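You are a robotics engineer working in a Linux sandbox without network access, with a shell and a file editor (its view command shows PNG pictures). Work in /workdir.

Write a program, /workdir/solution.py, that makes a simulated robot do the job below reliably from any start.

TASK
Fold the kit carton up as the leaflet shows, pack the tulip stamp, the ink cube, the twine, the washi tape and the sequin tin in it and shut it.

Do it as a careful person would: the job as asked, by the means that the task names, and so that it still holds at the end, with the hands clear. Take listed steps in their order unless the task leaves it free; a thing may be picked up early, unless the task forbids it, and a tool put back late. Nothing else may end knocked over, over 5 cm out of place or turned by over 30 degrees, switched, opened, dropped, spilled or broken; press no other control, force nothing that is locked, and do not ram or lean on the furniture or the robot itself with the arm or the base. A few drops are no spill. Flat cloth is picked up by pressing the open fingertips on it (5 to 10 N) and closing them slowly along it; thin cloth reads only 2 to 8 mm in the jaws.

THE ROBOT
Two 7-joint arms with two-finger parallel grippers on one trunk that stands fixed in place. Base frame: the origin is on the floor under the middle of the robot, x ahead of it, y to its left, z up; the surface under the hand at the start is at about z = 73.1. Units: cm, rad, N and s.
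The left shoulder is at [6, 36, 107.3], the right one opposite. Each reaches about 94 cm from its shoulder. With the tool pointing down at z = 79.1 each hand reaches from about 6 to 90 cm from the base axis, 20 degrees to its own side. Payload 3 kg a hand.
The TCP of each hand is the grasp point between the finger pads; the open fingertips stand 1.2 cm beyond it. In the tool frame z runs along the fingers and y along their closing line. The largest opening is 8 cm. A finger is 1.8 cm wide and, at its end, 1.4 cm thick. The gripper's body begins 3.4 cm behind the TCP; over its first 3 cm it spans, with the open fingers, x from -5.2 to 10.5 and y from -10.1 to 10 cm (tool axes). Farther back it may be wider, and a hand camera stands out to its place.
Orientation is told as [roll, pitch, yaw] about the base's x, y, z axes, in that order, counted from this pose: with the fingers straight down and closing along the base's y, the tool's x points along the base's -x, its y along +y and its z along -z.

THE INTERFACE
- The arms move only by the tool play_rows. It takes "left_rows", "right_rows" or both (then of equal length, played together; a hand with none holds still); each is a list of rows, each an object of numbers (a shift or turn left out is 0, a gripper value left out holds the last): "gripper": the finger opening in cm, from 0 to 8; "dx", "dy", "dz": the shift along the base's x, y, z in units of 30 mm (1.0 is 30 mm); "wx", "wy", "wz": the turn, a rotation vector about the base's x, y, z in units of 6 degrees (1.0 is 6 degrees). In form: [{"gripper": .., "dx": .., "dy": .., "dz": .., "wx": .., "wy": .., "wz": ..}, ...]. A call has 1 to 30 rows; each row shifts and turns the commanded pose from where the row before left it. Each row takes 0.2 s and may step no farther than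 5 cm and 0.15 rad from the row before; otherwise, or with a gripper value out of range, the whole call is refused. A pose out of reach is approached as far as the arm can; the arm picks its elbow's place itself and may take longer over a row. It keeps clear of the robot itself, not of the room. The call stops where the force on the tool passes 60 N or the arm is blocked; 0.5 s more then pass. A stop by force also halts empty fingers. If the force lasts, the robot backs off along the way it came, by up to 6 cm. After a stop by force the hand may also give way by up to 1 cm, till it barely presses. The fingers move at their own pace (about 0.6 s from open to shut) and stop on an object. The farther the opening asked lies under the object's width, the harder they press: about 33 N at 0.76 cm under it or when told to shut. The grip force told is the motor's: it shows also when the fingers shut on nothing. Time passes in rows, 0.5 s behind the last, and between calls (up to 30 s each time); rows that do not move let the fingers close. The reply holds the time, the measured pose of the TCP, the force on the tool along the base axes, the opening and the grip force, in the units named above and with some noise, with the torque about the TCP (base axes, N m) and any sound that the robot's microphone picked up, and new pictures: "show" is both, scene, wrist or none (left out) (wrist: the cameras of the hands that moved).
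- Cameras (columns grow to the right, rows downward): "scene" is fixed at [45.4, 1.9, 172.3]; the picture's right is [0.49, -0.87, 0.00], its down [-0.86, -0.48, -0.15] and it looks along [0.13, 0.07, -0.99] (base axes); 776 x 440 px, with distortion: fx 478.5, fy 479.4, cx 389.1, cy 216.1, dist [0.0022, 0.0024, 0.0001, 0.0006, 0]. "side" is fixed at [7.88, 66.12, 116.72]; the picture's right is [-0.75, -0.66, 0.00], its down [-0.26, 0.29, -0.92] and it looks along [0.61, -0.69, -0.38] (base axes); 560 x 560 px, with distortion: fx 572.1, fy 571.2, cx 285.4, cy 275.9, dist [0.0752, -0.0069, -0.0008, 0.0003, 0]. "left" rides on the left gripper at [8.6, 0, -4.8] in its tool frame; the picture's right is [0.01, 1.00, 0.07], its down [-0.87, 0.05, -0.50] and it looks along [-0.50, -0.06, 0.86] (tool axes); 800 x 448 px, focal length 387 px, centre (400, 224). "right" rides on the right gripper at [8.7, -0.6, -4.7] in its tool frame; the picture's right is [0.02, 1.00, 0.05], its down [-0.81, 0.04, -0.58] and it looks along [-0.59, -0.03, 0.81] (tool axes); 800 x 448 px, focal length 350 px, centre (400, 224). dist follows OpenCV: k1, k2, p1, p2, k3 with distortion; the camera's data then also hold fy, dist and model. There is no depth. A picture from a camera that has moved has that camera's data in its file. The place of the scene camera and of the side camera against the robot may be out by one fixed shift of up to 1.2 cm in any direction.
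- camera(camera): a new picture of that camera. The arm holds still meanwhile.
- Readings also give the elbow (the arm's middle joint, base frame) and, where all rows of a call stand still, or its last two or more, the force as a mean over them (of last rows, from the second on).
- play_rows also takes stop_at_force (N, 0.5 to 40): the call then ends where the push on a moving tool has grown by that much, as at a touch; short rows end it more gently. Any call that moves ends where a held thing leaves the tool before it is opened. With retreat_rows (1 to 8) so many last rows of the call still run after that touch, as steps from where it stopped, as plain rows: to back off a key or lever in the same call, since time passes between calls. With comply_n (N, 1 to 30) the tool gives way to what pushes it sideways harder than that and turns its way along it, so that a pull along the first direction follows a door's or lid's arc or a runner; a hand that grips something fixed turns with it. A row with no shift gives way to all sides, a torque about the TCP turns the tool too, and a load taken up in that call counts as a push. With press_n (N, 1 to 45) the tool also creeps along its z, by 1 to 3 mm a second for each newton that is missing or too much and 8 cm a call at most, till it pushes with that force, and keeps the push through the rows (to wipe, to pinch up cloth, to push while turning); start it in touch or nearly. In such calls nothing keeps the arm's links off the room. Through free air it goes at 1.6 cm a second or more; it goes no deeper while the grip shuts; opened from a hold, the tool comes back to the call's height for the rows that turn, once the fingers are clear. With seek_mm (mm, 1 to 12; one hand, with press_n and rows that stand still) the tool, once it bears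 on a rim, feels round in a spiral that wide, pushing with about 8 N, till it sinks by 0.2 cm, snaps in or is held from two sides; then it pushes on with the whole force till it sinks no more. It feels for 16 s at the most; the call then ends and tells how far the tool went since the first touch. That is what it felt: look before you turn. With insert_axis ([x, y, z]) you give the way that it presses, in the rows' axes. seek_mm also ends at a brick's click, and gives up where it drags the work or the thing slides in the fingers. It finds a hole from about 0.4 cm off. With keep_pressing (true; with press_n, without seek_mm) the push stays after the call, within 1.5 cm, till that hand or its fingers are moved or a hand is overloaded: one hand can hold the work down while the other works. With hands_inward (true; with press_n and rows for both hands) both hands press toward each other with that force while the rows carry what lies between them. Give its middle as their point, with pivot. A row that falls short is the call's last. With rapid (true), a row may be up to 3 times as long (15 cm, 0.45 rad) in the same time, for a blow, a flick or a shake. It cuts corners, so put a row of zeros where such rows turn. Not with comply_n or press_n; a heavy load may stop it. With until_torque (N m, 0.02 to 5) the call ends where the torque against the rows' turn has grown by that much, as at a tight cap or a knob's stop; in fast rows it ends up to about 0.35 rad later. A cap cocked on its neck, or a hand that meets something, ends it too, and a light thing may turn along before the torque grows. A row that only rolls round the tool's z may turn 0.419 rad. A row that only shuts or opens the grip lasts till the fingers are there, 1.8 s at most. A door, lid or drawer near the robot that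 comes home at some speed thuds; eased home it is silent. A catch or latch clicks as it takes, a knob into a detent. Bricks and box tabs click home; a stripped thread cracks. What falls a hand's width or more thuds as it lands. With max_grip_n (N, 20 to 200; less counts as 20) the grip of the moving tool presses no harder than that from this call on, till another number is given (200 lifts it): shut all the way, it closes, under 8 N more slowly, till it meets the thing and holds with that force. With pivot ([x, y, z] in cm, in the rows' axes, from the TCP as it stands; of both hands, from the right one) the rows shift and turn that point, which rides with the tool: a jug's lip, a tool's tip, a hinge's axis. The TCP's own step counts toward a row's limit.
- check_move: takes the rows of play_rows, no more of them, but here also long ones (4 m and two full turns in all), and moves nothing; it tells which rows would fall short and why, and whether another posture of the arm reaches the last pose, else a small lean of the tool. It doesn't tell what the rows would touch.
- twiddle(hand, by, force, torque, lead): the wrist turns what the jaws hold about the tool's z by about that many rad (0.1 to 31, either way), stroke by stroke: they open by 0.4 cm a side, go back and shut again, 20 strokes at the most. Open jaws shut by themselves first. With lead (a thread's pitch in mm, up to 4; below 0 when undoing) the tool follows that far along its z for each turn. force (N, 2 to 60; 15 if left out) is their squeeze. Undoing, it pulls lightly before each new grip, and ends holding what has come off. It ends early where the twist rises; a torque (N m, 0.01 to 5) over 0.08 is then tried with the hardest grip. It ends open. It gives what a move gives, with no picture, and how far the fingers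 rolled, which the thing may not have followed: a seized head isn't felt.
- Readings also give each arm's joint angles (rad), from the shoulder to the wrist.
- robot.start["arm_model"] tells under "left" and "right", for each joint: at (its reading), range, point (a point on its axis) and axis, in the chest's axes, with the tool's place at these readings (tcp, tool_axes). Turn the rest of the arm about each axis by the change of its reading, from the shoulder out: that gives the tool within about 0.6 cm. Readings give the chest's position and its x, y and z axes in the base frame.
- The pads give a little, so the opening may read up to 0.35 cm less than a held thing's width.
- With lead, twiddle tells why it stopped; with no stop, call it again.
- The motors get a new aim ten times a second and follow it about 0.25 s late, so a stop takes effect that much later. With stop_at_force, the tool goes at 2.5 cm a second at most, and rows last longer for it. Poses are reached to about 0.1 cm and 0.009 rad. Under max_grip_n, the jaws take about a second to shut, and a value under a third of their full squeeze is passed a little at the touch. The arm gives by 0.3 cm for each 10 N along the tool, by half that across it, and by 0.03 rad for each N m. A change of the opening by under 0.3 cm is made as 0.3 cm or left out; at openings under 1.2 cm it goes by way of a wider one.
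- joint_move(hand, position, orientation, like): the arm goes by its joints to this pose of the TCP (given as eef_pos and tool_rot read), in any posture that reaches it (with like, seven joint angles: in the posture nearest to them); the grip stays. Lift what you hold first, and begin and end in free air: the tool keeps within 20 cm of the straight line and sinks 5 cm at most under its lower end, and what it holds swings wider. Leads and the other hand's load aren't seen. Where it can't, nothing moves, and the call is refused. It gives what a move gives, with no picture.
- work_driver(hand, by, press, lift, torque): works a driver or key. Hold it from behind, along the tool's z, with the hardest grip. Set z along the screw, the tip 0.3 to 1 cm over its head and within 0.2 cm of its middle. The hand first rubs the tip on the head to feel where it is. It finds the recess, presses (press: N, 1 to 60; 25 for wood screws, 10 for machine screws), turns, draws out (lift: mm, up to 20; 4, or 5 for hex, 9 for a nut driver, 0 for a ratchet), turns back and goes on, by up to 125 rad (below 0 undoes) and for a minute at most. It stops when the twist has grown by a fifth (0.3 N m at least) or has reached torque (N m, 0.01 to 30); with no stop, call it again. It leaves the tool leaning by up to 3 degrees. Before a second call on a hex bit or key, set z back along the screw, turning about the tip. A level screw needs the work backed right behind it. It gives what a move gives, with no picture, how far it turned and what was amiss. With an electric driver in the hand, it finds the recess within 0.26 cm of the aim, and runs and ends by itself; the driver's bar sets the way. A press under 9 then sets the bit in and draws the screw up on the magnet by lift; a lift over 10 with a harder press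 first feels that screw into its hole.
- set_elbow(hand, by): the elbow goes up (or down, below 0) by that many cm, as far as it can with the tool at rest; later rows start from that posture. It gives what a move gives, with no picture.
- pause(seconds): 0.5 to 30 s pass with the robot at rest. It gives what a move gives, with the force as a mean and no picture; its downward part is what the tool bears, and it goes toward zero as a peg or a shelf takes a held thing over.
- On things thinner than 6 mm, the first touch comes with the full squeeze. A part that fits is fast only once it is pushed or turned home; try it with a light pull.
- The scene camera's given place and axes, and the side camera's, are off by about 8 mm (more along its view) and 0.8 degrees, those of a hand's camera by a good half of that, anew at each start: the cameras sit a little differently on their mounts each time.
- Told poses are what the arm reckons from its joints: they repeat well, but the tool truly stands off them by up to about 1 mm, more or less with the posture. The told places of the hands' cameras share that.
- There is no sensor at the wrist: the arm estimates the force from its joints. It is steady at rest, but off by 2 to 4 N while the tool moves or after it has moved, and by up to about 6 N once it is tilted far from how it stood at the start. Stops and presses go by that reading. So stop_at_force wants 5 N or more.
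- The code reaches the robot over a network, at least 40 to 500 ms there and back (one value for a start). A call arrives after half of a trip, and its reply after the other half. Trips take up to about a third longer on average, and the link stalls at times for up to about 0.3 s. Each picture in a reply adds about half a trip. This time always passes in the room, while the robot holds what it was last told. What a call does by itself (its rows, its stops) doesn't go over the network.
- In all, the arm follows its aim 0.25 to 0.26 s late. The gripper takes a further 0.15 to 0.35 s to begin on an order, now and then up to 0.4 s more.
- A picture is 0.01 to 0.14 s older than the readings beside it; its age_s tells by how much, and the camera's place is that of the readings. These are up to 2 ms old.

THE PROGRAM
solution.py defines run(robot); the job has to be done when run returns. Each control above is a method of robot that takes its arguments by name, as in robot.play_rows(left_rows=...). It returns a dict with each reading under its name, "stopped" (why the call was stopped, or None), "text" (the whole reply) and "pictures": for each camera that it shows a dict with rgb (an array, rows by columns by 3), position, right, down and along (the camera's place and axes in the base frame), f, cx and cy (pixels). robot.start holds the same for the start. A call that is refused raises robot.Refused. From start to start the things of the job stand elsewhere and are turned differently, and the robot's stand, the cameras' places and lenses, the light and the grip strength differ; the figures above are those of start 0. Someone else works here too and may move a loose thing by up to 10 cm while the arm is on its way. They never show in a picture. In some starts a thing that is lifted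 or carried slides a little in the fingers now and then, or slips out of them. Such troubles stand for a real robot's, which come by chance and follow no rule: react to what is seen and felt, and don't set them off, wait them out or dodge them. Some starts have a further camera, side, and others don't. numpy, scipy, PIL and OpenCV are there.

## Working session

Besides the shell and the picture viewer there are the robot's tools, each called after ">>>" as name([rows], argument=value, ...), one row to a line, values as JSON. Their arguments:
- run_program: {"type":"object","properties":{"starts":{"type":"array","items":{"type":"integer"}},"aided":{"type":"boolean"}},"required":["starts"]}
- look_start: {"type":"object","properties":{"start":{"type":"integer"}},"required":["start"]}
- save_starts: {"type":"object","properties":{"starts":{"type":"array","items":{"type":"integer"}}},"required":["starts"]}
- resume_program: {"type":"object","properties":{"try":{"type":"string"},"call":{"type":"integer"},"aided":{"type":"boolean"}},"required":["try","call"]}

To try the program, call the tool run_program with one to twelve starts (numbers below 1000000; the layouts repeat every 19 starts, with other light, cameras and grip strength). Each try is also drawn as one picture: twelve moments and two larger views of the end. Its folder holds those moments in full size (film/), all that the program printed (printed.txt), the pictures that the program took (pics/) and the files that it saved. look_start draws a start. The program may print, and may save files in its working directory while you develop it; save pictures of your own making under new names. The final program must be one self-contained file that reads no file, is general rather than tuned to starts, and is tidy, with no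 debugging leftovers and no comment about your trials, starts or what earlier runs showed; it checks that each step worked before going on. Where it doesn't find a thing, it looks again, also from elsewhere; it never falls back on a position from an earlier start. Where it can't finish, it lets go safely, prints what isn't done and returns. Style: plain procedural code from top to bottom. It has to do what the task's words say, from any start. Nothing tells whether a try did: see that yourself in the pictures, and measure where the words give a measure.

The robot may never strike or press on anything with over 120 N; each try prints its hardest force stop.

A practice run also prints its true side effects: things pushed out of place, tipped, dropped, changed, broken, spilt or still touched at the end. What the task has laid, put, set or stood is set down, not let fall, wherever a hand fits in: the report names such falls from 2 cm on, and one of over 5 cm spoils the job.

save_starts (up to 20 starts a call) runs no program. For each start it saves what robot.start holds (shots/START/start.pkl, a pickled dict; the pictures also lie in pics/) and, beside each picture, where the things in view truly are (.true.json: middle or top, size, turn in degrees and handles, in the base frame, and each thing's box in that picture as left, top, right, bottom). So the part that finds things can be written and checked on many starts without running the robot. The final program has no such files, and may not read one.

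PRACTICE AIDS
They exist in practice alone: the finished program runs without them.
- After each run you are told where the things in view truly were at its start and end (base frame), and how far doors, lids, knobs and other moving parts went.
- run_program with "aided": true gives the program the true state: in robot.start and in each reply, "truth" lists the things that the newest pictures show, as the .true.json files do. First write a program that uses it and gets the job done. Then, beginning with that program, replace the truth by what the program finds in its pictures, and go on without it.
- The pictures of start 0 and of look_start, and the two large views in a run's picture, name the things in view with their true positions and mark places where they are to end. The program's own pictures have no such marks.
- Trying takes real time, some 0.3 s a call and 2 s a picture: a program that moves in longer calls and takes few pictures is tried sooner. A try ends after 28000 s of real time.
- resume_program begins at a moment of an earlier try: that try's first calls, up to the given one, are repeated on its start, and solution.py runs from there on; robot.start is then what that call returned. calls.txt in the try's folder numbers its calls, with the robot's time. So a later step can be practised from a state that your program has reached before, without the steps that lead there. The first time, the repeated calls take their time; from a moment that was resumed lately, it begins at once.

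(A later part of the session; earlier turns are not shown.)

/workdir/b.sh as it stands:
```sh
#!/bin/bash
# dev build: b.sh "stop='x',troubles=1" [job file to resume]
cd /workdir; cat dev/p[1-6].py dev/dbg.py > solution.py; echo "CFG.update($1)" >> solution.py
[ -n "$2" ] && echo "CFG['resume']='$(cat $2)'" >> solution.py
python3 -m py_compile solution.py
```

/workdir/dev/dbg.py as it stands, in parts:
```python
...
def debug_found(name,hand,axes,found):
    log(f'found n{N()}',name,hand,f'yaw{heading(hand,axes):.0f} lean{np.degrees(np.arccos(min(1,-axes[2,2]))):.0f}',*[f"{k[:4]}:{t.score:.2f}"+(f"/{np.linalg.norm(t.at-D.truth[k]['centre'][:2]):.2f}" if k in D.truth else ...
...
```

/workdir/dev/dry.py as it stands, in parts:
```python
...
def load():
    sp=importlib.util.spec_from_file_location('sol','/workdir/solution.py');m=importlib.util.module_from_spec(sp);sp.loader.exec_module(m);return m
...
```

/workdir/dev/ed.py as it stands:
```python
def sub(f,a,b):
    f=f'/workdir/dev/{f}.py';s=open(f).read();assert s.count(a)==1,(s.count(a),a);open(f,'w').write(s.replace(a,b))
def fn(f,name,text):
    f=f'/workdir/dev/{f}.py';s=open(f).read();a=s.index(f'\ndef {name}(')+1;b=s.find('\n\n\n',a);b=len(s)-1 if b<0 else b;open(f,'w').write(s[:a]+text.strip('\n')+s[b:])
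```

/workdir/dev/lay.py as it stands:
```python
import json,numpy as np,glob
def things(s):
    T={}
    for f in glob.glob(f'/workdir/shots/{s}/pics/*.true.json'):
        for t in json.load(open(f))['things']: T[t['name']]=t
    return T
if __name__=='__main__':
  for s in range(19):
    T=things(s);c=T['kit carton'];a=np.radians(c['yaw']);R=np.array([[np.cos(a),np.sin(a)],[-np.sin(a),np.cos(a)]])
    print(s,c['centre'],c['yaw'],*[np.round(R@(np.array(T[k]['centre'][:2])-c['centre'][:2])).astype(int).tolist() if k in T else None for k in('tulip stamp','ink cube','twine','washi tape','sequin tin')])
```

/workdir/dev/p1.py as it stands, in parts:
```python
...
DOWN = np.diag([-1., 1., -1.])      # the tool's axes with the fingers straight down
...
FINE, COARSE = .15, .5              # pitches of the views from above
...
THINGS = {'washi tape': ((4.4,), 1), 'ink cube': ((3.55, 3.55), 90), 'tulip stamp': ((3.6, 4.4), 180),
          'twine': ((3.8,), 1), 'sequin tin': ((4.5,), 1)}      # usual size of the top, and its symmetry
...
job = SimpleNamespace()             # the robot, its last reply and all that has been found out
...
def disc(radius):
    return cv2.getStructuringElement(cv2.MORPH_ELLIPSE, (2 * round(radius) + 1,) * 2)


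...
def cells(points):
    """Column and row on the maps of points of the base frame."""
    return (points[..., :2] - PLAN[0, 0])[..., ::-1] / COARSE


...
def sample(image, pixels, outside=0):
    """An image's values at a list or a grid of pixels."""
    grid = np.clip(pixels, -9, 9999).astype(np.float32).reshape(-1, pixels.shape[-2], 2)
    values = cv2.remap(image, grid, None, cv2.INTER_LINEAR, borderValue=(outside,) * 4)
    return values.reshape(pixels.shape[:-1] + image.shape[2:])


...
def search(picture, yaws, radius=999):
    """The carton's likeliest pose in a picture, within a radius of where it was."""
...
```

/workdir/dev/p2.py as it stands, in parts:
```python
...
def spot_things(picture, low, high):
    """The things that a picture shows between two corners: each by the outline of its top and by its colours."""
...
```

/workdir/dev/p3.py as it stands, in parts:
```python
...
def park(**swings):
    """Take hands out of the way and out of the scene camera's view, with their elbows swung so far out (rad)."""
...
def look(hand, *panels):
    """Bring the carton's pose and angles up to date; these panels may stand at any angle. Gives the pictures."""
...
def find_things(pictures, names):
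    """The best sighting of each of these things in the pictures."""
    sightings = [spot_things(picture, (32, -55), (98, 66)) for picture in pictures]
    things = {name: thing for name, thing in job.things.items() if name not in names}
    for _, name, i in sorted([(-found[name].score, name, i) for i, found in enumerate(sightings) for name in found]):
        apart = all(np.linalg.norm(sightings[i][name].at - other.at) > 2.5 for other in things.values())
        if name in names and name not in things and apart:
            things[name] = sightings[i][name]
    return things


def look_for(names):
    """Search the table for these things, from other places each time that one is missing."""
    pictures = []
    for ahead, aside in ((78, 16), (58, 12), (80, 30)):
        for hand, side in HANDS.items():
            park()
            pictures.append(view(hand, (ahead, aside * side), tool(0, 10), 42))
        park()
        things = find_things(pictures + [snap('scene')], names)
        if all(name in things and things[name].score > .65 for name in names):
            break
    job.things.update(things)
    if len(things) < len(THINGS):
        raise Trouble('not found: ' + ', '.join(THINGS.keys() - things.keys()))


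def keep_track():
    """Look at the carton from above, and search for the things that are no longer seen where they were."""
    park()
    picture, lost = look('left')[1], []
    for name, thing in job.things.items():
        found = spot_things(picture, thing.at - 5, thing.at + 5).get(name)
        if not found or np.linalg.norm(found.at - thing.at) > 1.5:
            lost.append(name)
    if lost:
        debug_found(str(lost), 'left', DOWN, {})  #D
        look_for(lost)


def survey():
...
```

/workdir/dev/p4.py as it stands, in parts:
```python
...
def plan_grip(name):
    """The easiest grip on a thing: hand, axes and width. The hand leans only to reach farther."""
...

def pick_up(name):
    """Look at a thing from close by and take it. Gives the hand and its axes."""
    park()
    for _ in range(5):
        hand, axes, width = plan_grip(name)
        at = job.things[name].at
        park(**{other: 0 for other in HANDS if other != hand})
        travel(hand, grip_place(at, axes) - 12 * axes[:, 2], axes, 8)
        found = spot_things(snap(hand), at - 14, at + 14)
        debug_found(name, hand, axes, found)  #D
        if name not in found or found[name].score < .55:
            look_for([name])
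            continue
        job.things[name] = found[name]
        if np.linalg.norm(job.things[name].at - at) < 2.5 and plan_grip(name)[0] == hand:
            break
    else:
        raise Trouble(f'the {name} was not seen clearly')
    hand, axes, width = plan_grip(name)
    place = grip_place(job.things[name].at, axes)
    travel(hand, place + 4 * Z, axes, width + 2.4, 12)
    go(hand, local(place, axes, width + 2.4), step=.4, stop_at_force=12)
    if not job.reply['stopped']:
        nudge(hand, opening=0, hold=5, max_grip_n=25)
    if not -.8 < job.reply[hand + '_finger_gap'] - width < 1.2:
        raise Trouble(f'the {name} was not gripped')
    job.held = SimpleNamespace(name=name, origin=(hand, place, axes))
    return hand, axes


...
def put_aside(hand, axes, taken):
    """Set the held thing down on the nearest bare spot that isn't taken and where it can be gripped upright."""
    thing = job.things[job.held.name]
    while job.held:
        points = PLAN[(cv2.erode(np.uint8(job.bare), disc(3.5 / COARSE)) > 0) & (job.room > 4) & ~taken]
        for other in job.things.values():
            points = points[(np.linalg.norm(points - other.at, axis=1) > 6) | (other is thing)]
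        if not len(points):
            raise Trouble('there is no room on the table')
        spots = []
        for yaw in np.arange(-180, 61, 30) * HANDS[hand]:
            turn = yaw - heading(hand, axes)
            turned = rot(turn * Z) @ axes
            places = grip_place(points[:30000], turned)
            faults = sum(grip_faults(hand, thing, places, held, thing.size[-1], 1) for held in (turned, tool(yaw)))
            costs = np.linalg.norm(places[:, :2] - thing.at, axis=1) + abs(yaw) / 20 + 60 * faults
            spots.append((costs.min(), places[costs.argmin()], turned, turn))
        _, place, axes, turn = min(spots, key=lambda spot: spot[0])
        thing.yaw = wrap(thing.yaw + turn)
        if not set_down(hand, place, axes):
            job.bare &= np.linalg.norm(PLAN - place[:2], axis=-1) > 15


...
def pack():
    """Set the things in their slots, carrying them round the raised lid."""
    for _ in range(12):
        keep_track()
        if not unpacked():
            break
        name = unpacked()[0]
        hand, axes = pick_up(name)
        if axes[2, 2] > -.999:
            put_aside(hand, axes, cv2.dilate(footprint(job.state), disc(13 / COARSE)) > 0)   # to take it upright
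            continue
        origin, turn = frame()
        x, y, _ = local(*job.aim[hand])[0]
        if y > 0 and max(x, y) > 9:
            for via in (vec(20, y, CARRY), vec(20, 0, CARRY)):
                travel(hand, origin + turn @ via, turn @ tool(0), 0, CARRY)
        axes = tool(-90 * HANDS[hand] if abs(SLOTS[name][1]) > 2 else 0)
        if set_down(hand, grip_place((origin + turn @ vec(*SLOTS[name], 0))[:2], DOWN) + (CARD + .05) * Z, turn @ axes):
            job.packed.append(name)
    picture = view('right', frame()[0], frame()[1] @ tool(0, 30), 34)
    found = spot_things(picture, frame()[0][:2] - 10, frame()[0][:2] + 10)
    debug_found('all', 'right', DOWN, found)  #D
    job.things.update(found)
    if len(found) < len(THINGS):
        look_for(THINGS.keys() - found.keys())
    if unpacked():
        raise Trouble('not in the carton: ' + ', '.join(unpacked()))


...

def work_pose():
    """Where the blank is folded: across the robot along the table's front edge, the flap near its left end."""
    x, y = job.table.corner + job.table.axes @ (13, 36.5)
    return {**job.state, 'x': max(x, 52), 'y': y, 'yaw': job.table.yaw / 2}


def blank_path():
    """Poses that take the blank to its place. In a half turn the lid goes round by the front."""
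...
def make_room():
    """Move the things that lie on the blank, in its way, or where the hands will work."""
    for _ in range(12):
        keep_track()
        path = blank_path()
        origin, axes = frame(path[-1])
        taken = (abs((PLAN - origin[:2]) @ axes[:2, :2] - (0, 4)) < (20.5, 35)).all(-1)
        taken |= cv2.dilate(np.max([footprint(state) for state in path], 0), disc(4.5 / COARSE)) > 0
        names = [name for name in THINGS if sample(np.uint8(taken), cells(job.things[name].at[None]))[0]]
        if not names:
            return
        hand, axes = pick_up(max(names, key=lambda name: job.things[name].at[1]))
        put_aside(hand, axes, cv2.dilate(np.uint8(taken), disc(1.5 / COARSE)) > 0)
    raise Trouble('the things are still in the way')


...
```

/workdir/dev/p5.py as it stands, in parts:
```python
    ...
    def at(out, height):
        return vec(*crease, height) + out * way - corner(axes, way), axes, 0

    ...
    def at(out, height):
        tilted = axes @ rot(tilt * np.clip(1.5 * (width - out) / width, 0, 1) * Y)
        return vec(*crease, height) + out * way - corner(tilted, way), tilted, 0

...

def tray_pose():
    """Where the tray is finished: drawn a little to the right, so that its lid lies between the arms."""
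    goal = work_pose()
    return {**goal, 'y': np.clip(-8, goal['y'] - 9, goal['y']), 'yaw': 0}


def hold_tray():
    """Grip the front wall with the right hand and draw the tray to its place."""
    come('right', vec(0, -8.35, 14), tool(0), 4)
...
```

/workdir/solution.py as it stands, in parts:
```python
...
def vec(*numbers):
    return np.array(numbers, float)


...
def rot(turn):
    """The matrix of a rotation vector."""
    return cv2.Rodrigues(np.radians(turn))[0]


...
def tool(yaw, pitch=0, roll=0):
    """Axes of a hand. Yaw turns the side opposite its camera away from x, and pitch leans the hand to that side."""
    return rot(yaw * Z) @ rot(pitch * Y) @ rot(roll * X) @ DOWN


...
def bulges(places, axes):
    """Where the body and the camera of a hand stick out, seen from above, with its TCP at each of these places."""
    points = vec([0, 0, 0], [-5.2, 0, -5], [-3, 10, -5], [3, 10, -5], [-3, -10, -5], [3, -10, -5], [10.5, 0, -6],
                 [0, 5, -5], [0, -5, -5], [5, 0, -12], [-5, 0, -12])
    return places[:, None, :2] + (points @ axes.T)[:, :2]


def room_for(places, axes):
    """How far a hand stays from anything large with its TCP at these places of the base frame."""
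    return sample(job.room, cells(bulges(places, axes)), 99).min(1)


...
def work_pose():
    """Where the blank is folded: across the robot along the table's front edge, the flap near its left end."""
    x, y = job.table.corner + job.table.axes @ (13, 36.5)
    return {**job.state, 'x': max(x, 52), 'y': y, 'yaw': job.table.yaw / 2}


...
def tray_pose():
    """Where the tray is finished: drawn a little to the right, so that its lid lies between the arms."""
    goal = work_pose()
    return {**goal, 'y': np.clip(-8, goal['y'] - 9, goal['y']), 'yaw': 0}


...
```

```bash
cd /workdir && cat dev/dry.py | head -80; python3 - <<'F'
import glob,re
best={}
for f in sorted(glob.glob('runs/0[56]*/job12_*.b64')):
    s=int(re.search(r'start(\d+)',f)[1]);best[s%19]=f
for k in sorted(best): print(k,best[k])
F
ls shots | head -50; cat shots/18/pics/000_scene.true.json 2>/dev/null | python3 -c "
import json,sys
for t in json.load(sys.stdin): 
    if 'kit carton ' not in t['name']: print(t)"
```

```text
import sys,os,pickle,json,glob,importlib.util,base64,zlib,itertools
sys.path[:0]=['/workdir/dev','/workdir']
from kin import *
from lay import things
def load():
    sp=importlib.util.spec_from_file_location('sol','/workdir/solution.py');m=importlib.util.module_from_spec(sp);sp.loader.exec_module(m);return m
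class Fake:
    class Refused(Exception): pass
    def __init__(s,m,lay):
        s.m=m;s.start=pickle.load(open(f'/workdir/shots/{lay}/start.pkl','rb'));s._n=1;s.t=0;s.bad={};s.by={};m.fake=s
        T={}
        for k in(lay,lay+19,lay+38):
            if os.path.exists(f'/workdir/shots/{k}'): T.update(things(k))
        s.T=T;s.rack=[(k,np.array(t['centre']),m.rot(t['yaw']*m.Z),np.array(t['size'])/2) for k,t in T.items() if k.startswith('model') or 'rack' in k]
        s.q={h:np.array(s.start[h+'_joint angles']) for h in M};s.g={h:8 for h in M};s.c={h:(np.array(s.start[h+'_eef_pos']),fk(h,s.q[h])[1]) for h in M}
    def flag(s,kind,v,lim,what):
        s.by[s.step,kind]=min(s.by.get((s.step,kind),99),v)
        if v<lim and v<s.bad.get((s.who,kind),(99,))[0]: s.step=s.step;s.bad[s.who,kind]=(round(float(v),2),what)
    def check(s,hands):
        m=s.m;sh={h:shapes(h,s.q[h],s.g[h]) for h in M};z=m.job.state['z']
        d=dist(sh['left'],sh['right']);s.flag('arms',d[0],1.8,d[1:])
        rims=m.carton_rims(m.job.state)[0];up=rims[:,2]>z+.4;names=np.repeat(list(m.PANELS),[r.shape[1] for r in m.RIMS.values()])
        for h in hands:
            X,r,N=cloud(sh[h]);zz=X[:,2]-r-z+np.array([9*(n in('tip','fing')) for n in N]);s.flag('low',zz.min(),.25,h[0]+N[zz.argmin()])
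            for b in s.rack: d=bsd(b,X)-r;s.flag('rack',d.min(),1.5,h[0]+N[d.argmin()]+' '+b[0])
            for k,t in m.job.things.items():
                if k!=getattr(m.job.held,'name',0) and np.linalg.norm(t.at-s.c[h][0][:2])>1:
                    d=np.maximum(np.linalg.norm(X[:,:2]-t.at,axis=1)-2.4,X[:,2]-z-2.2)-r;s.flag('thing',d.min(),.3,h[0]+N[d.argmin()]+' '+k)
            if up.any():
                for b in sh[h][1]:
                    if b[0] in('tip','fing') and s.who.split(':')[0] not in('travel','hold_down','set_down','raise_sides','fold_wings','fold_front_ears','fold_back_ears','fold_flap'): continue
                    d=bsd(b,rims[up]);s.flag('card',d.min(),.3,h[0]+b[0]+' '+names[up][d.argmin()]+' @'+m.r1(m.local(*s.c[h],0)[0]))
            mm=np.minimum(s.q[h]-M[h]['range'][:,0],M[h]['range'][:,1]-s.q[h]);s.flag('lim',mm.min(),.05,h[0]+str(mm.argmin()+1))
    def reply(s,stop=None):
        s._n+=1;r={'stopped':stop,'time':s.t,'pictures':s.start['pictures'],'text':'heard: click'}
        for h in M:
            p,R=s.c[h];r.update({h+'_eef_pos':p.tolist(),h+'_tool_rot':Rot.from_matrix(R@R0).as_euler('xyz').tolist(),h+'_contact_force':[0,0,0],h+'_finger_gap':s.g[h] or (.8 if getattr(s,'who','')[:7] in('release','hold_tr') else 4.2),h+'_joint angles':s.q[h].tolist()})
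        return r
    def play_rows(s,left_rows=None,right_rows=None,**k):
        f=sys._getframe(1);who=[]
        while f and f.f_code.co_name not in('attempt','wrapped','run'):
            if f.f_code.co_name not in('move','go','nudge','load'): who.append(f'{f.f_code.co_name}:{f.f_lineno}')
            f=f.f_back
        s.who='<'.join(who[:2]);s.step=who[-1].split(':')[0];n=len(left_rows or right_rows);assert n<=30
        for i in range(n):
            hands=[]
            for h,rows in(('left',left_rows),('right',right_rows)):
                if not rows: continue
                hands+=[h];w=rows[i];d=3*np.array([w[a] for a in('dx','dy','dz')]);o=6*np.array([w[a] for a in('wx','wy','wz')]);assert np.linalg.norm(d)<=5 and np.linalg.norm(o)<=8.59
                s.c[h]=(s.c[h][0]+d,Rot.from_rotvec(o,degrees=True).as_matrix()@s.c[h][1]);s.g[h]=w.get('gripper',s.g[h])
                s.q[h],e=ik(h,s.q[h],*s.c[h]);s.flag('IK',-e*100,-.3,h)
            if (i%4==3 or i==n-1) if 'stop_at_force' not in k else i==5: s.check(hands)
        s.t+=n*.2+.7
        if k.get('stop_at_force',99)<9: h=hands[0];s.c[h]=(s.c[h][0]+[0,0,.7],s.c[h][1]);return s.reply('touch')
        return s.reply()
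    def joint_move(s,hand,position,orientation,like):
        s.c[hand]=(np.array(position,float),R0);s.q[hand],e=ik(hand,like,*s.c[hand],n=200);return s.reply()
    def camera(s,camera): return s.reply()
    def pause(s,seconds): return s.reply()
def dry(f,stop=None,pre=None):
    m=load();pre and pre(m);lay=int(f.split('start')[1].split('/')[0])%19;r=Fake(m,lay)
    J=pickle.loads(zlib.decompress(base64.b64decode(open(f).read())));J[2].pop('aim',0);J[2].pop('postures',0)
    m.CFG.update(resume=base64.b64encode(zlib.compress(pickle.dumps(J))),stop=stop,troubles=1);m.look=lambda *a:[0,0];m.agreement=lambda p,s:-abs(s['lid']-getattr(m,'LIDNOW',0));m.log=lambda *a:print(*a) if 'TROUBLE' in a[0] else None;m.note=m._note;m.print=lambda *a:0
    m.spot_things=lambda *a:{k:m.SimpleNamespace(**{**vars(t),'at':t.at.copy(),'score':.9}) for k,t in m.job.things.items()}
    sh=m.is_shut
    def is_shut():
        m.LIDNOW=m.job.state['lid'];r=sh();r or m.job.state.update(back=36,lid=2);return r
    m.is_shut=is_shut
    picks=[];pa=m.put_aside
    def put(h,ax,taken):
        n=m.job.held.name;a=m.job.things[n].at;pa(h,ax,taken);picks.append(f"{h[0]}:{n[:3]}({m.r1(a,0)})>({m.r1(m.job.things[n].at,0)})")
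    m.put_aside=put
    os.makedirs('/tmp/fk',exist_ok=True);os.chdir('/tmp/fk');m.run(r);w=m.work_pose()
    return lay,f"work {w['x']:.0f},{w['y']:.0f} t{r.t:.0f} "+' '.join(picks),r.bad
if __name__=='__main__':
    from multiprocessing import Pool
    R=Pool(2).starmap(dry,[(os.path.abspath(f),sys.argv[1]) for f in sys.argv[2:]]);A={}
    for lay,t,bad in R:
        print(lay,t)
        for k,v in bad.items(): A.setdefault(k,[]).append((v,lay))
0 runs/059_start76/job12_597.b64
1 runs/058_start58/job12_583.b64
2 runs/064_start97/job12_607.b64
3 runs/057_start60/job12_562.b64
4 runs/059_start80/job12_572.b64
5 runs/061_start81/job12_626.b64
6 runs/059_start82/job12_621.b64
7 runs/062_start83/job12_628.b64
8 runs/062_start84/job12_576.b64
9 runs/062_start85/job12_643.b64
10 runs/064_start86/job12_623.b64
11 runs/062_start68/job12_632.b64
12 runs/062_start88/job12_656.b64
15 runs/064_start91/job12_660.b64
16 runs/059_start54/job12_691.b64
17 runs/064_start93/job12_641.b64
18 runs/064_start94/job12_659.b64
0
1
10
11
12
13
14
15
16
17
18
19
2
20
21
22
23
24
25
26
27
28
29
3
30
31
33
34
35
36
37
4
48
49
5
50
6
7
8
9Traceback (most recent call last):
  File "<string>", line 4, in <module>
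    if 'kit carton ' not in t['name']: print(t)
                            ~^^^^^^^^
TypeError: string indices must be integers, not 'str'
```

```bash
cd /workdir && export OMP_NUM_THREADS=1 OPENBLAS_NUM_THREADS=1 && cat > dev/t_room.py <<'F'
import sys,glob,re,pickle,zlib,base64,os
sys.path[:0]=['/workdir/dev','/workdir']
from lay import things
exec(open('/workdir/solution.py').read())
best={}
for f in sorted(glob.glob('runs/0[56]*/job01_*.b64')):
    s=int(re.search(r'start(\d+)',f)[1]);best[s%19]=f
for k in sorted(best):
    vars(job).update(pickle.loads(zlib.decompress(base64.b64decode(open(best[k]).read())))[2])
    t=tray_pose();g=work_pose()
    T={}
    for j in (k,k+19,k+38):
        if os.path.exists(f'shots/{j}'): T.update(things(j))
    P=vec(t['x'],t['y']-11.9,0)[None];B=bulges(P,tool(90,-35))[0]
    out=''
    for n,o in T.items():
        if n.startswith('model') or 'rack' in n:
            d=abs((B-o['centre'][:2])@rot(o['yaw']*Z)[:2,:2])-vec(*o['size'][:2])/2
            d=np.linalg.norm(d.clip(0),axis=1)+d.max(1).clip(None,0)
            out+=f" {n[6:12]}:{d.min():.1f}"
    print(k,f"work {g['x']:.1f},{g['y']:.1f} tray {t['y']:.1f} room {room_for(P,tool(90,-35))[0]:.1f}",out)
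F
python3 dev/t_room.py
```

```text
0 work 52.8,4.4 tray -4.6 room 5.7  window:10.2 tulip:11.7
1 work 57.3,-4.5 tray -8.0 room 14.2  window:16.4 tulip:21.2
2 work 52.0,-7.0 tray -8.0 room 12.5  window:15.1
3 work 52.9,6.0 tray -3.0 room 10.6  window:13.5 tulip:17.9 clock :20.8 ack:10.9
4 work 52.0,-5.0 tray -8.0 room 9.5  window:12.2 clock :17.2
5 work 52.0,-1.8 tray -8.0 room 8.2  window:10.4 clock :15.9 ack:8.2 tulip:16.2
6 work 52.0,0.7 tray -8.0 room 6.1  window:8.2 clock :13.5
7 work 52.0,-4.3 tray -8.0 room 7.7  tulip:15.6 window:11.5 ack:7.9
8 work 53.9,-6.4 tray -8.0 room 14.0  window:16.1
9 work 58.8,-1.7 tray -8.0 room 5.0  window:9.2
10 work 58.6,-1.4 tray -8.0 room 8.6  window:10.7 tulip:17.2 clock :16.0 ack:8.7
11 work 59.1,-3.7 tray -8.0 room 4.5  tulip:11.6 window:7.0 ack:4.8
12 work 52.0,-1.4 tray -8.0 room 13.4  window:15.6 clock :20.8 tulip:22.8 ack:13.5
14 work 55.1,3.8 tray -5.2 room -1.0  tulip:7.1 window:5.4 clock :13.6
15 work 53.4,3.5 tray -5.5 room 1.9  window:5.5 tulip:9.1 clock :14.1 ack:1.6
16 work 53.8,1.3 tray -7.7 room 3.3  window:5.5 clock :11.1
17 work 55.1,2.2 tray -6.8 room 7.5  tulip:13.6 window:11.2 clock :19.5
18 work 52.0,3.9 tray -5.1 room 0.3  window:2.0 clock :6.9
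```

```bash
cd /workdir/dev && export OMP_NUM_THREADS=1 OPENBLAS_NUM_THREADS=1 && python3 - <<'F'
from ed import *
fn('p5','tray_pose','''
def tray_pose():
    """Where the tray is finished: drawn to the right if there is room, so that its lid lies between the arms."""
    goal = work_pose()
    y = np.clip(-8, goal['y'] - 9, goal['y'])
    room = room_for(vec([goal['x'], y - 12, 0]), tool(90, -35))[0]
    return {**goal, 'y': y + np.clip(2.8 - room, 0, 3), 'yaw': 0}
''')
sub('p3',"spot_things(picture, (32, -55), (98, 66))","spot_things(picture, (30, -55), (98, 75))")
sub('p3',"((78, 16), (58, 12), (80, 30))","((78, 16), (58, 12), (80, 30), (55, 50))")
fn('p3','keep_track','''
def keep_track():
    """Look at the carton from above, and search for the things that are no longer seen where they were."""
    park()
    pictures, lost = look('left')[::-1], []
    for name, thing in job.things.items():
        sightings = (spot_things(picture, thing.at - 5, thing.at + 5).get(name) for picture in pictures)
        if not any(found and np.linalg.norm(found.at - thing.at) < 1.5 for found in sightings):
            lost.append(name)
    if lost:
        debug_found(str(lost), 'left', DOWN, {})  #D
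        look_for(lost)
''')
sub('p4','''"""Move the things that lie on the blank, in its way, or where the hands will work."""''','''"""Move the things that lie on the blank, in its way, where the hands will work, or beyond an upright grip."""''')
sub('p4','''        names = [name for name in THINGS if sample(np.uint8(taken), cells(job.things[name].at[None]))[0]]
''','''        names = [name for name in THINGS if sample(np.uint8(taken), cells(job.things[name].at[None]))[0]]
        names = names or [name for name in THINGS if leans(plan_grip(name)[1])]
''')
sub('p4',"if axes[2, 2] > -.999:","if leans(axes):")
sub('p4','''def pick_up(name):''','''def leans(axes):
    return axes[2, 2] > -.999


def pick_up(name):''')
sub('p4',"cv2.erode(np.uint8(job.bare), disc(3.5 / COARSE))","cv2.erode(np.uint8(job.bare), disc(3.5 / COARSE), borderValue=0)")
F
cd ..; ./b.sh ""; J=$(python3 - <<'F'
import glob,re
best={}
for f in sorted(glob.glob('runs/0[56]*/job01_*.b64'),key=lambda f:(f.split('/')[1],-int(f.split('_')[-1][:-4]))):
    s=int(re.search(r'start(\d+)',f)[1]);best[s%19]=f
print(*[best[k] for k in sorted(best)])
F
); echo $J > dev/jobs01.txt; time python3 dev/dry.py none $J | grep -v "all$" | cut -c1-260
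```

```text
0 work 53,4 t1243 l:twi(68,35)>(76,38) l:seq(74,20)>(82,36)
1 work 57,-4 t1324 l:was(71,22)>(79,23) l:tul(78,14)>(80,15) l:ink(81,9)>(84,28) r:twi(84,-4)>(80,-12)
2 work 52,-7 t1279 l:tul(73,17)>(78,22) l:twi(72,8)>(82,26) r:ink(67,-33)>(44,-40)
3 work 53,6 t1186 r:twi(65,-19)>(64,-26)
4 work 52,-5 t1202 r:seq(72,-19)>(74,-22)
5 work 52,-2 t1282 l:tul(75,21)>(80,36) r:ink(72,-13)>(74,-14) r:twi(69,-25)>(73,-26)
6 work 52,1 t1340 l:tul(65,16)>(75,20) l:ink(64,4)>(82,20) r:twi(71,-6)>(70,-33) r:was(71,-19)>(76,-39)
7 work 52,-4 t1332 l:was(68,15)>(73,29) l:seq(71,-5)>(64,38) r:ink(72,-10)>(80,-28) l:twi(76,15)>(80,39)
8 work 54,-6 t1236 l:tul(65,25)>(74,28) r:seq(87,-27)>(84,-25)
9 work 59,-2 t1339 l:twi(70,25)>(82,25) l:seq(79,5)>(84,37) l:tul(89,19)>(76,38) r:ink(84,-5)>(80,-12)
10 work 59,-1 t1335 l:seq(79,18)>(82,18) l:ink(89,18)>(84,24) l:tul(81,10)>(82,12) r:was(83,-18)>(46,-35)
11 work 59,-4 t1364 l:tul(76,23)>(82,24) l:ink(88,5)>(82,36) r:twi(79,-13)>(82,-18) r:seq(74,-27)>(80,-28) r:was(76,-35)>(46,-49)
12 work 52,-1 t1264 l:seq(66,10)>(74,8) r:tul(67,-1)>(74,-2) r:ink(68,-25)>(74,-26)
14 work 55,4 t1332 l:ink(75,20)>(46,44) l:was(74,8)>(44,68) r:tul(72,-24)>(78,-18) r:seq(79,-4)>(78,-4)
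15 work 53,4 t1365 l:tul(74,24)>(74,32) l:ink(72,16)>(80,38) l:was(80,4)>(70,46) r:twi(76,-20)>(79,-18) r:seq(80,-3)>(80,-12)
16 work 54,1 t1455 l:seq(77,32)>(74,45) l:twi(78,26)>(80,46) l:ink(77,16)>(67,44) r:tul(79,-2)>(48,-32) r:was(84,-16)>(81,-14)
17 work 55,2 t1278 l:twi(75,26)>(78,28) r:ink(80,-5)>(79,-22) l:tul(83,7)>(78,11)
18 work 52,4 t1336 l:tul(65,16)>(74,24) l:ink(67,8)>(76,30) r:twi(70,-4)>(78,-34) r:was(63,-20)>(38,-28)
pick_up:736<make_room:868 thing 0.27 ltip tulip stamp [1]
travel:531<park:546 lim 0.0 r1 [8, 7]
pick_up:738<make_room:868 thing -0.31 lbbox sequin tin [10]
set_down:766<put_aside:795 thing -0.36 lbbox sequin tin [10]
release:750<set_down:771 thing -0.41 lbbox sequin tin [10]
lay_out:935 rack 1.44 rcam model window wall [10]
lay_out:936 rack 1.29 rcam model window wall [10]
travel:531<come:537 IK -4.24 right [11, 15]
travel:531<come:537 lim 0.0 r7 [11, 15]
lay_out:934 lim 0.0 r7 [15, 11]
lay_out:935 lim 0.0 r7 [11, 15]
lay_out:936 lim 0.0 r7 [15, 11]
lay_out:939 lim 0.02 r7 [15]
lift:503<travel:529 lim 0.03 r7 [15]
travel:531<pick_up:735 rack 0.86 rcam model window wall [18]
pick_up:736<make_room:868 rack 0.85 rcam model window wall [18]
pick_up:738<make_room:868 rack 0.85 rcam model window wall [18]
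lift:503<travel:529 rack 0.85 rcam model window wall [18]
break_crease:990<raise_front:1120 rack 0.15 rbody2 model window wall [18]
break_crease:991<raise_front:1120 rack 0.56 rbody2 model window wall [18]
break_crease:993<raise_front:1120 rack 0.07 rbody2 model window wall [18]
break_crease:994<raise_front:1120 rack 0.56 rbody2 model window wall [18]
break_crease:998<raise_front:1120 rack 0.57 rbody2 model window wall [18]
raise_front:1121 rack 0.89 rbody2 model window wall [18]
raise_front:1122 rack 1.49 rbody2 model window wall [18]
shut:1347 rack 0.61 rcam model window wall [18]
real	2m22.457s
user	4m33.356s
sys	0m1.220s
```

```bash
cd /workdir && export OMP_NUM_THREADS=1 OPENBLAS_NUM_THREADS=1 && sed -n 1347p solution.py; sed -e "s/P=vec(t\['x'\],t\['y'\]-11.9,0)\[None\]/P=(frame(g)[0]-21.8*frame(g)[1][:,1])[None]/; s/tool(90,-35)/tool(g['yaw'],5)/g" dev/t_room.py > /tmp/t2.py && python3 /tmp/t2.py; grep -E "mode\[|wall\[" runs/064_start94/log.txt | cut -c1-220 | head; ls -d runs/*start18 runs/*start37 runs/*start94
```

```text
    go('right', backstop(-10.5, 3.8), (vec(0, -14.2, 7.3), tool(90, -27), 8), step=.8)
0 work 52.8,4.4 tray -4.6 room 3.3  window:7.0 tulip:10.4
1 work 57.3,-4.5 tray -8.0 room 8.8  window:10.9 tulip:15.8
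2 work 52.0,-7.0 tray -8.0 room 5.5  window:7.7
3 work 52.9,6.0 tray -3.0 room 11.8  window:14.8 tulip:19.0 clock :21.1 ack:11.7
4 work 52.0,-5.0 tray -8.0 room 3.7  window:5.8 clock :11.1
5 work 52.0,-1.8 tray -8.0 room 5.6  window:8.2 clock :14.3 ack:6.1 tulip:13.3
6 work 52.0,0.7 tray -8.0 room 6.3  window:8.5 clock :13.8
7 work 52.0,-4.3 tray -8.0 room 3.6  tulip:11.0 window:6.2 ack:4.0
8 work 53.9,-6.4 tray -8.0 room 6.5  window:8.3
9 work 58.8,-1.7 tray -8.0 room 2.7  window:7.0
10 work 58.6,-1.4 tray -8.0 room 7.1  window:9.0 tulip:15.4 clock :14.3 ack:7.0
11 work 59.1,-3.7 tray -8.0 room 0.8  tulip:8.0 window:3.9 ack:0.4
12 work 52.0,-1.4 tray -8.0 room 11.2  window:13.6 clock :18.8 tulip:21.2 ack:11.5
14 work 55.1,3.8 tray -2.2 room -1.3  tulip:7.5 window:2.7 clock :11.2
15 work 53.4,3.5 tray -4.5 room 3.0  window:5.4 tulip:10.2 clock :12.5 ack:2.7
16 work 53.8,1.3 tray -7.7 room 1.6  window:3.8 clock :9.6
17 work 55.1,2.2 tray -6.8 room 6.9  tulip:13.4 window:10.0 clock :18.3
18 work 52.0,3.9 tray -2.5 room -1.5  window:0.6 clock :6.0
  n673 t1820 shut:1334 L[0.02,41.44,9.95] F[1,-2,1] g7.99 R[-0.07,-11.90,4.23] F[1,0,2] g7.99 C[0.1,-0.0,0.1] y0 t0 mode[51.9,-33.9,6.3]t9
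runs/064_start94ls: cannot access 'runs/*start18': No such file or directory
ls: cannot access 'runs/*start37': No such file or directory
```

View /workdir/runs/064_start94/film.png

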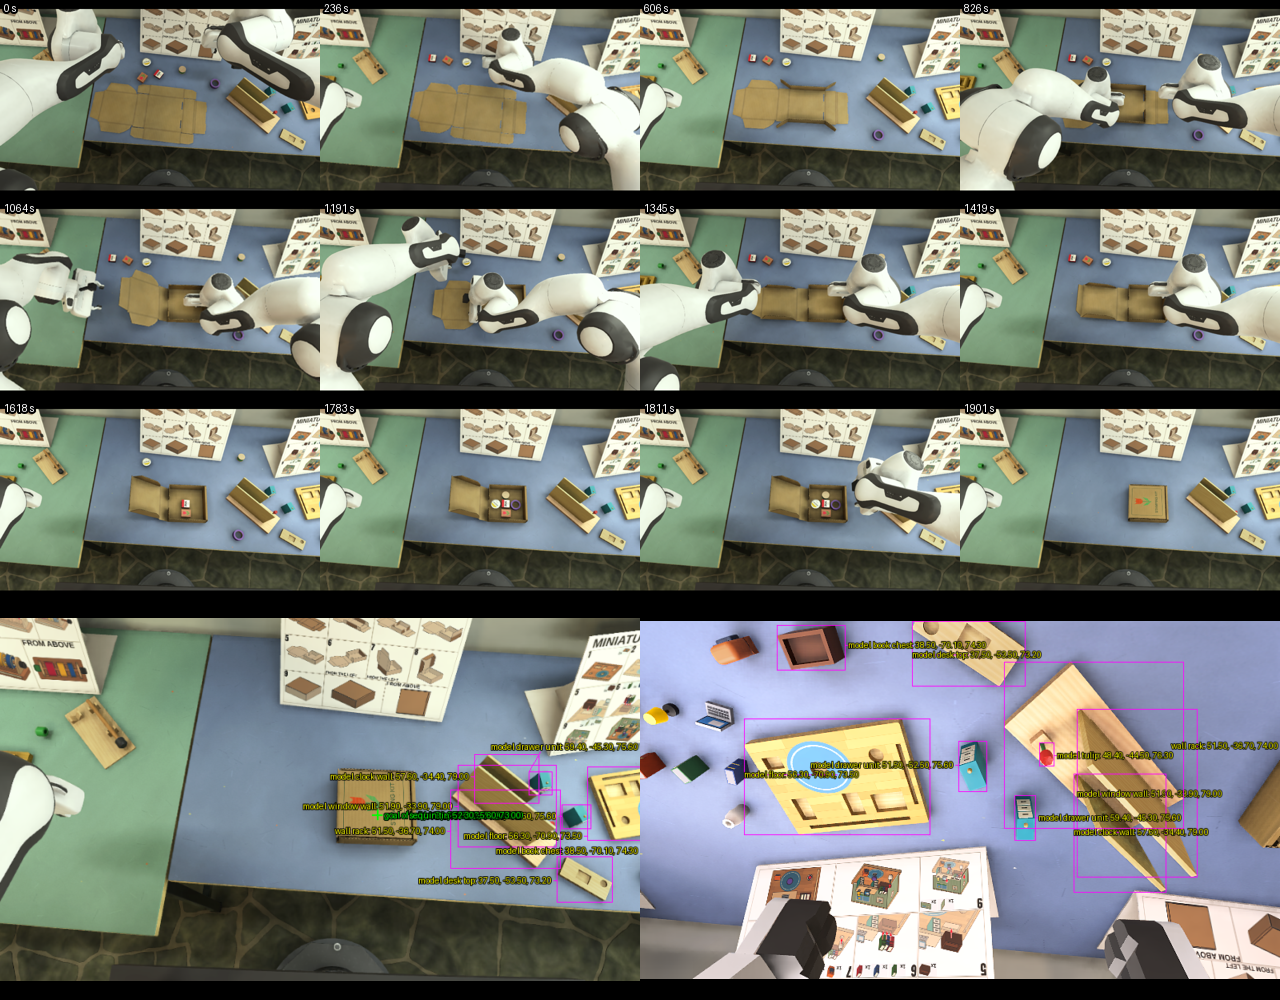

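```bash
cd /workdir/dev && export OMP_NUM_THREADS=1 OPENBLAS_NUM_THREADS=1 && python3 - <<'F'
from ed import *
sub('p5',"np.clip(2.8 - room, 0, 3)","np.clip(4 - room, 0, 4)")
fn('p4','work_pose','''
def work_pose():
    """Where the blank is folded: across the robot along the table's front edge, the flap near its left end."""
    x, y = np.maximum(job.table.corner + job.table.axes @ (13, 36.5), (52, -np.inf))
    room = room_for(vec([x, y - 22, 0]), tool(0))[0]
    return {**job.state, 'x': x, 'y': y + np.clip(1 - room, 0, 1.2), 'yaw': job.table.yaw / 2}
''')
F
cd ..; ./b.sh "troubles=6"; python3 dev/dry.py none $(tr ' ' '\n' < dev/jobs01.txt | grep -E "start(94|90|91|54|68)/") | grep -v "all$" | cut -c1-260
```

```text
11 work 59,-2 t1366 l:tul(76,23)>(82,24) l:ink(88,5)>(82,36) r:twi(79,-13)>(82,-18) r:seq(74,-27)>(80,-28) r:was(76,-35)>(46,-49)
14 work 55,5 t1331 l:ink(75,20)>(46,46) l:was(74,8)>(44,68) r:tul(72,-24)>(78,-18) r:seq(79,-4)>(78,-4)
15 work 53,4 t1368 l:tul(74,24)>(74,32) l:ink(72,16)>(80,38) l:was(80,4)>(70,46) r:twi(76,-20)>(79,-18) r:seq(80,-3)>(80,-12)
16 work 54,1 t1456 l:seq(77,32)>(74,45) l:twi(78,26)>(80,46) l:ink(77,16)>(67,44) r:tul(79,-2)>(48,-32) r:was(84,-16)>(81,-14)
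18 work 52,5 t1333 l:tul(65,16)>(74,24) l:ink(67,8)>(76,30) r:twi(70,-4)>(78,-34) r:was(63,-20)>(40,-28)
travel:531<come:537 IK -4.22 right [11, 15]
travel:531<come:537 lim 0.0 r7 [11, 15]
lay_out:935 lim 0.0 r7 [15, 11]
lay_out:936 lim 0.0 r7 [11, 15]
lay_out:937 lim 0.0 r7 [15, 11]
lay_out:940 lim 0.02 r7 [15]
lift:503<travel:529 lim 0.03 r7 [15]
travel:531<pick_up:735 rack 0.86 rcam model window wall [18]
pick_up:736<make_room:869 rack 0.85 rcam model window wall [18]
pick_up:738<make_room:869 rack 0.85 rcam model window wall [18]
lift:503<travel:529 rack 0.85 rcam model window wall [18]
break_crease:991<raise_front:1121 rack 0.96 rbody2 model window wall [18]
break_crease:992<raise_front:1121 rack 1.36 rbody2 model window wall [18]
break_crease:994<raise_front:1121 rack 0.87 rbody2 model window wall [18]
break_crease:995<raise_front:1121 rack 1.36 rbody2 model window wall [18]
break_crease:999<raise_front:1121 rack 1.37 rbody2 model window wall [18]
```

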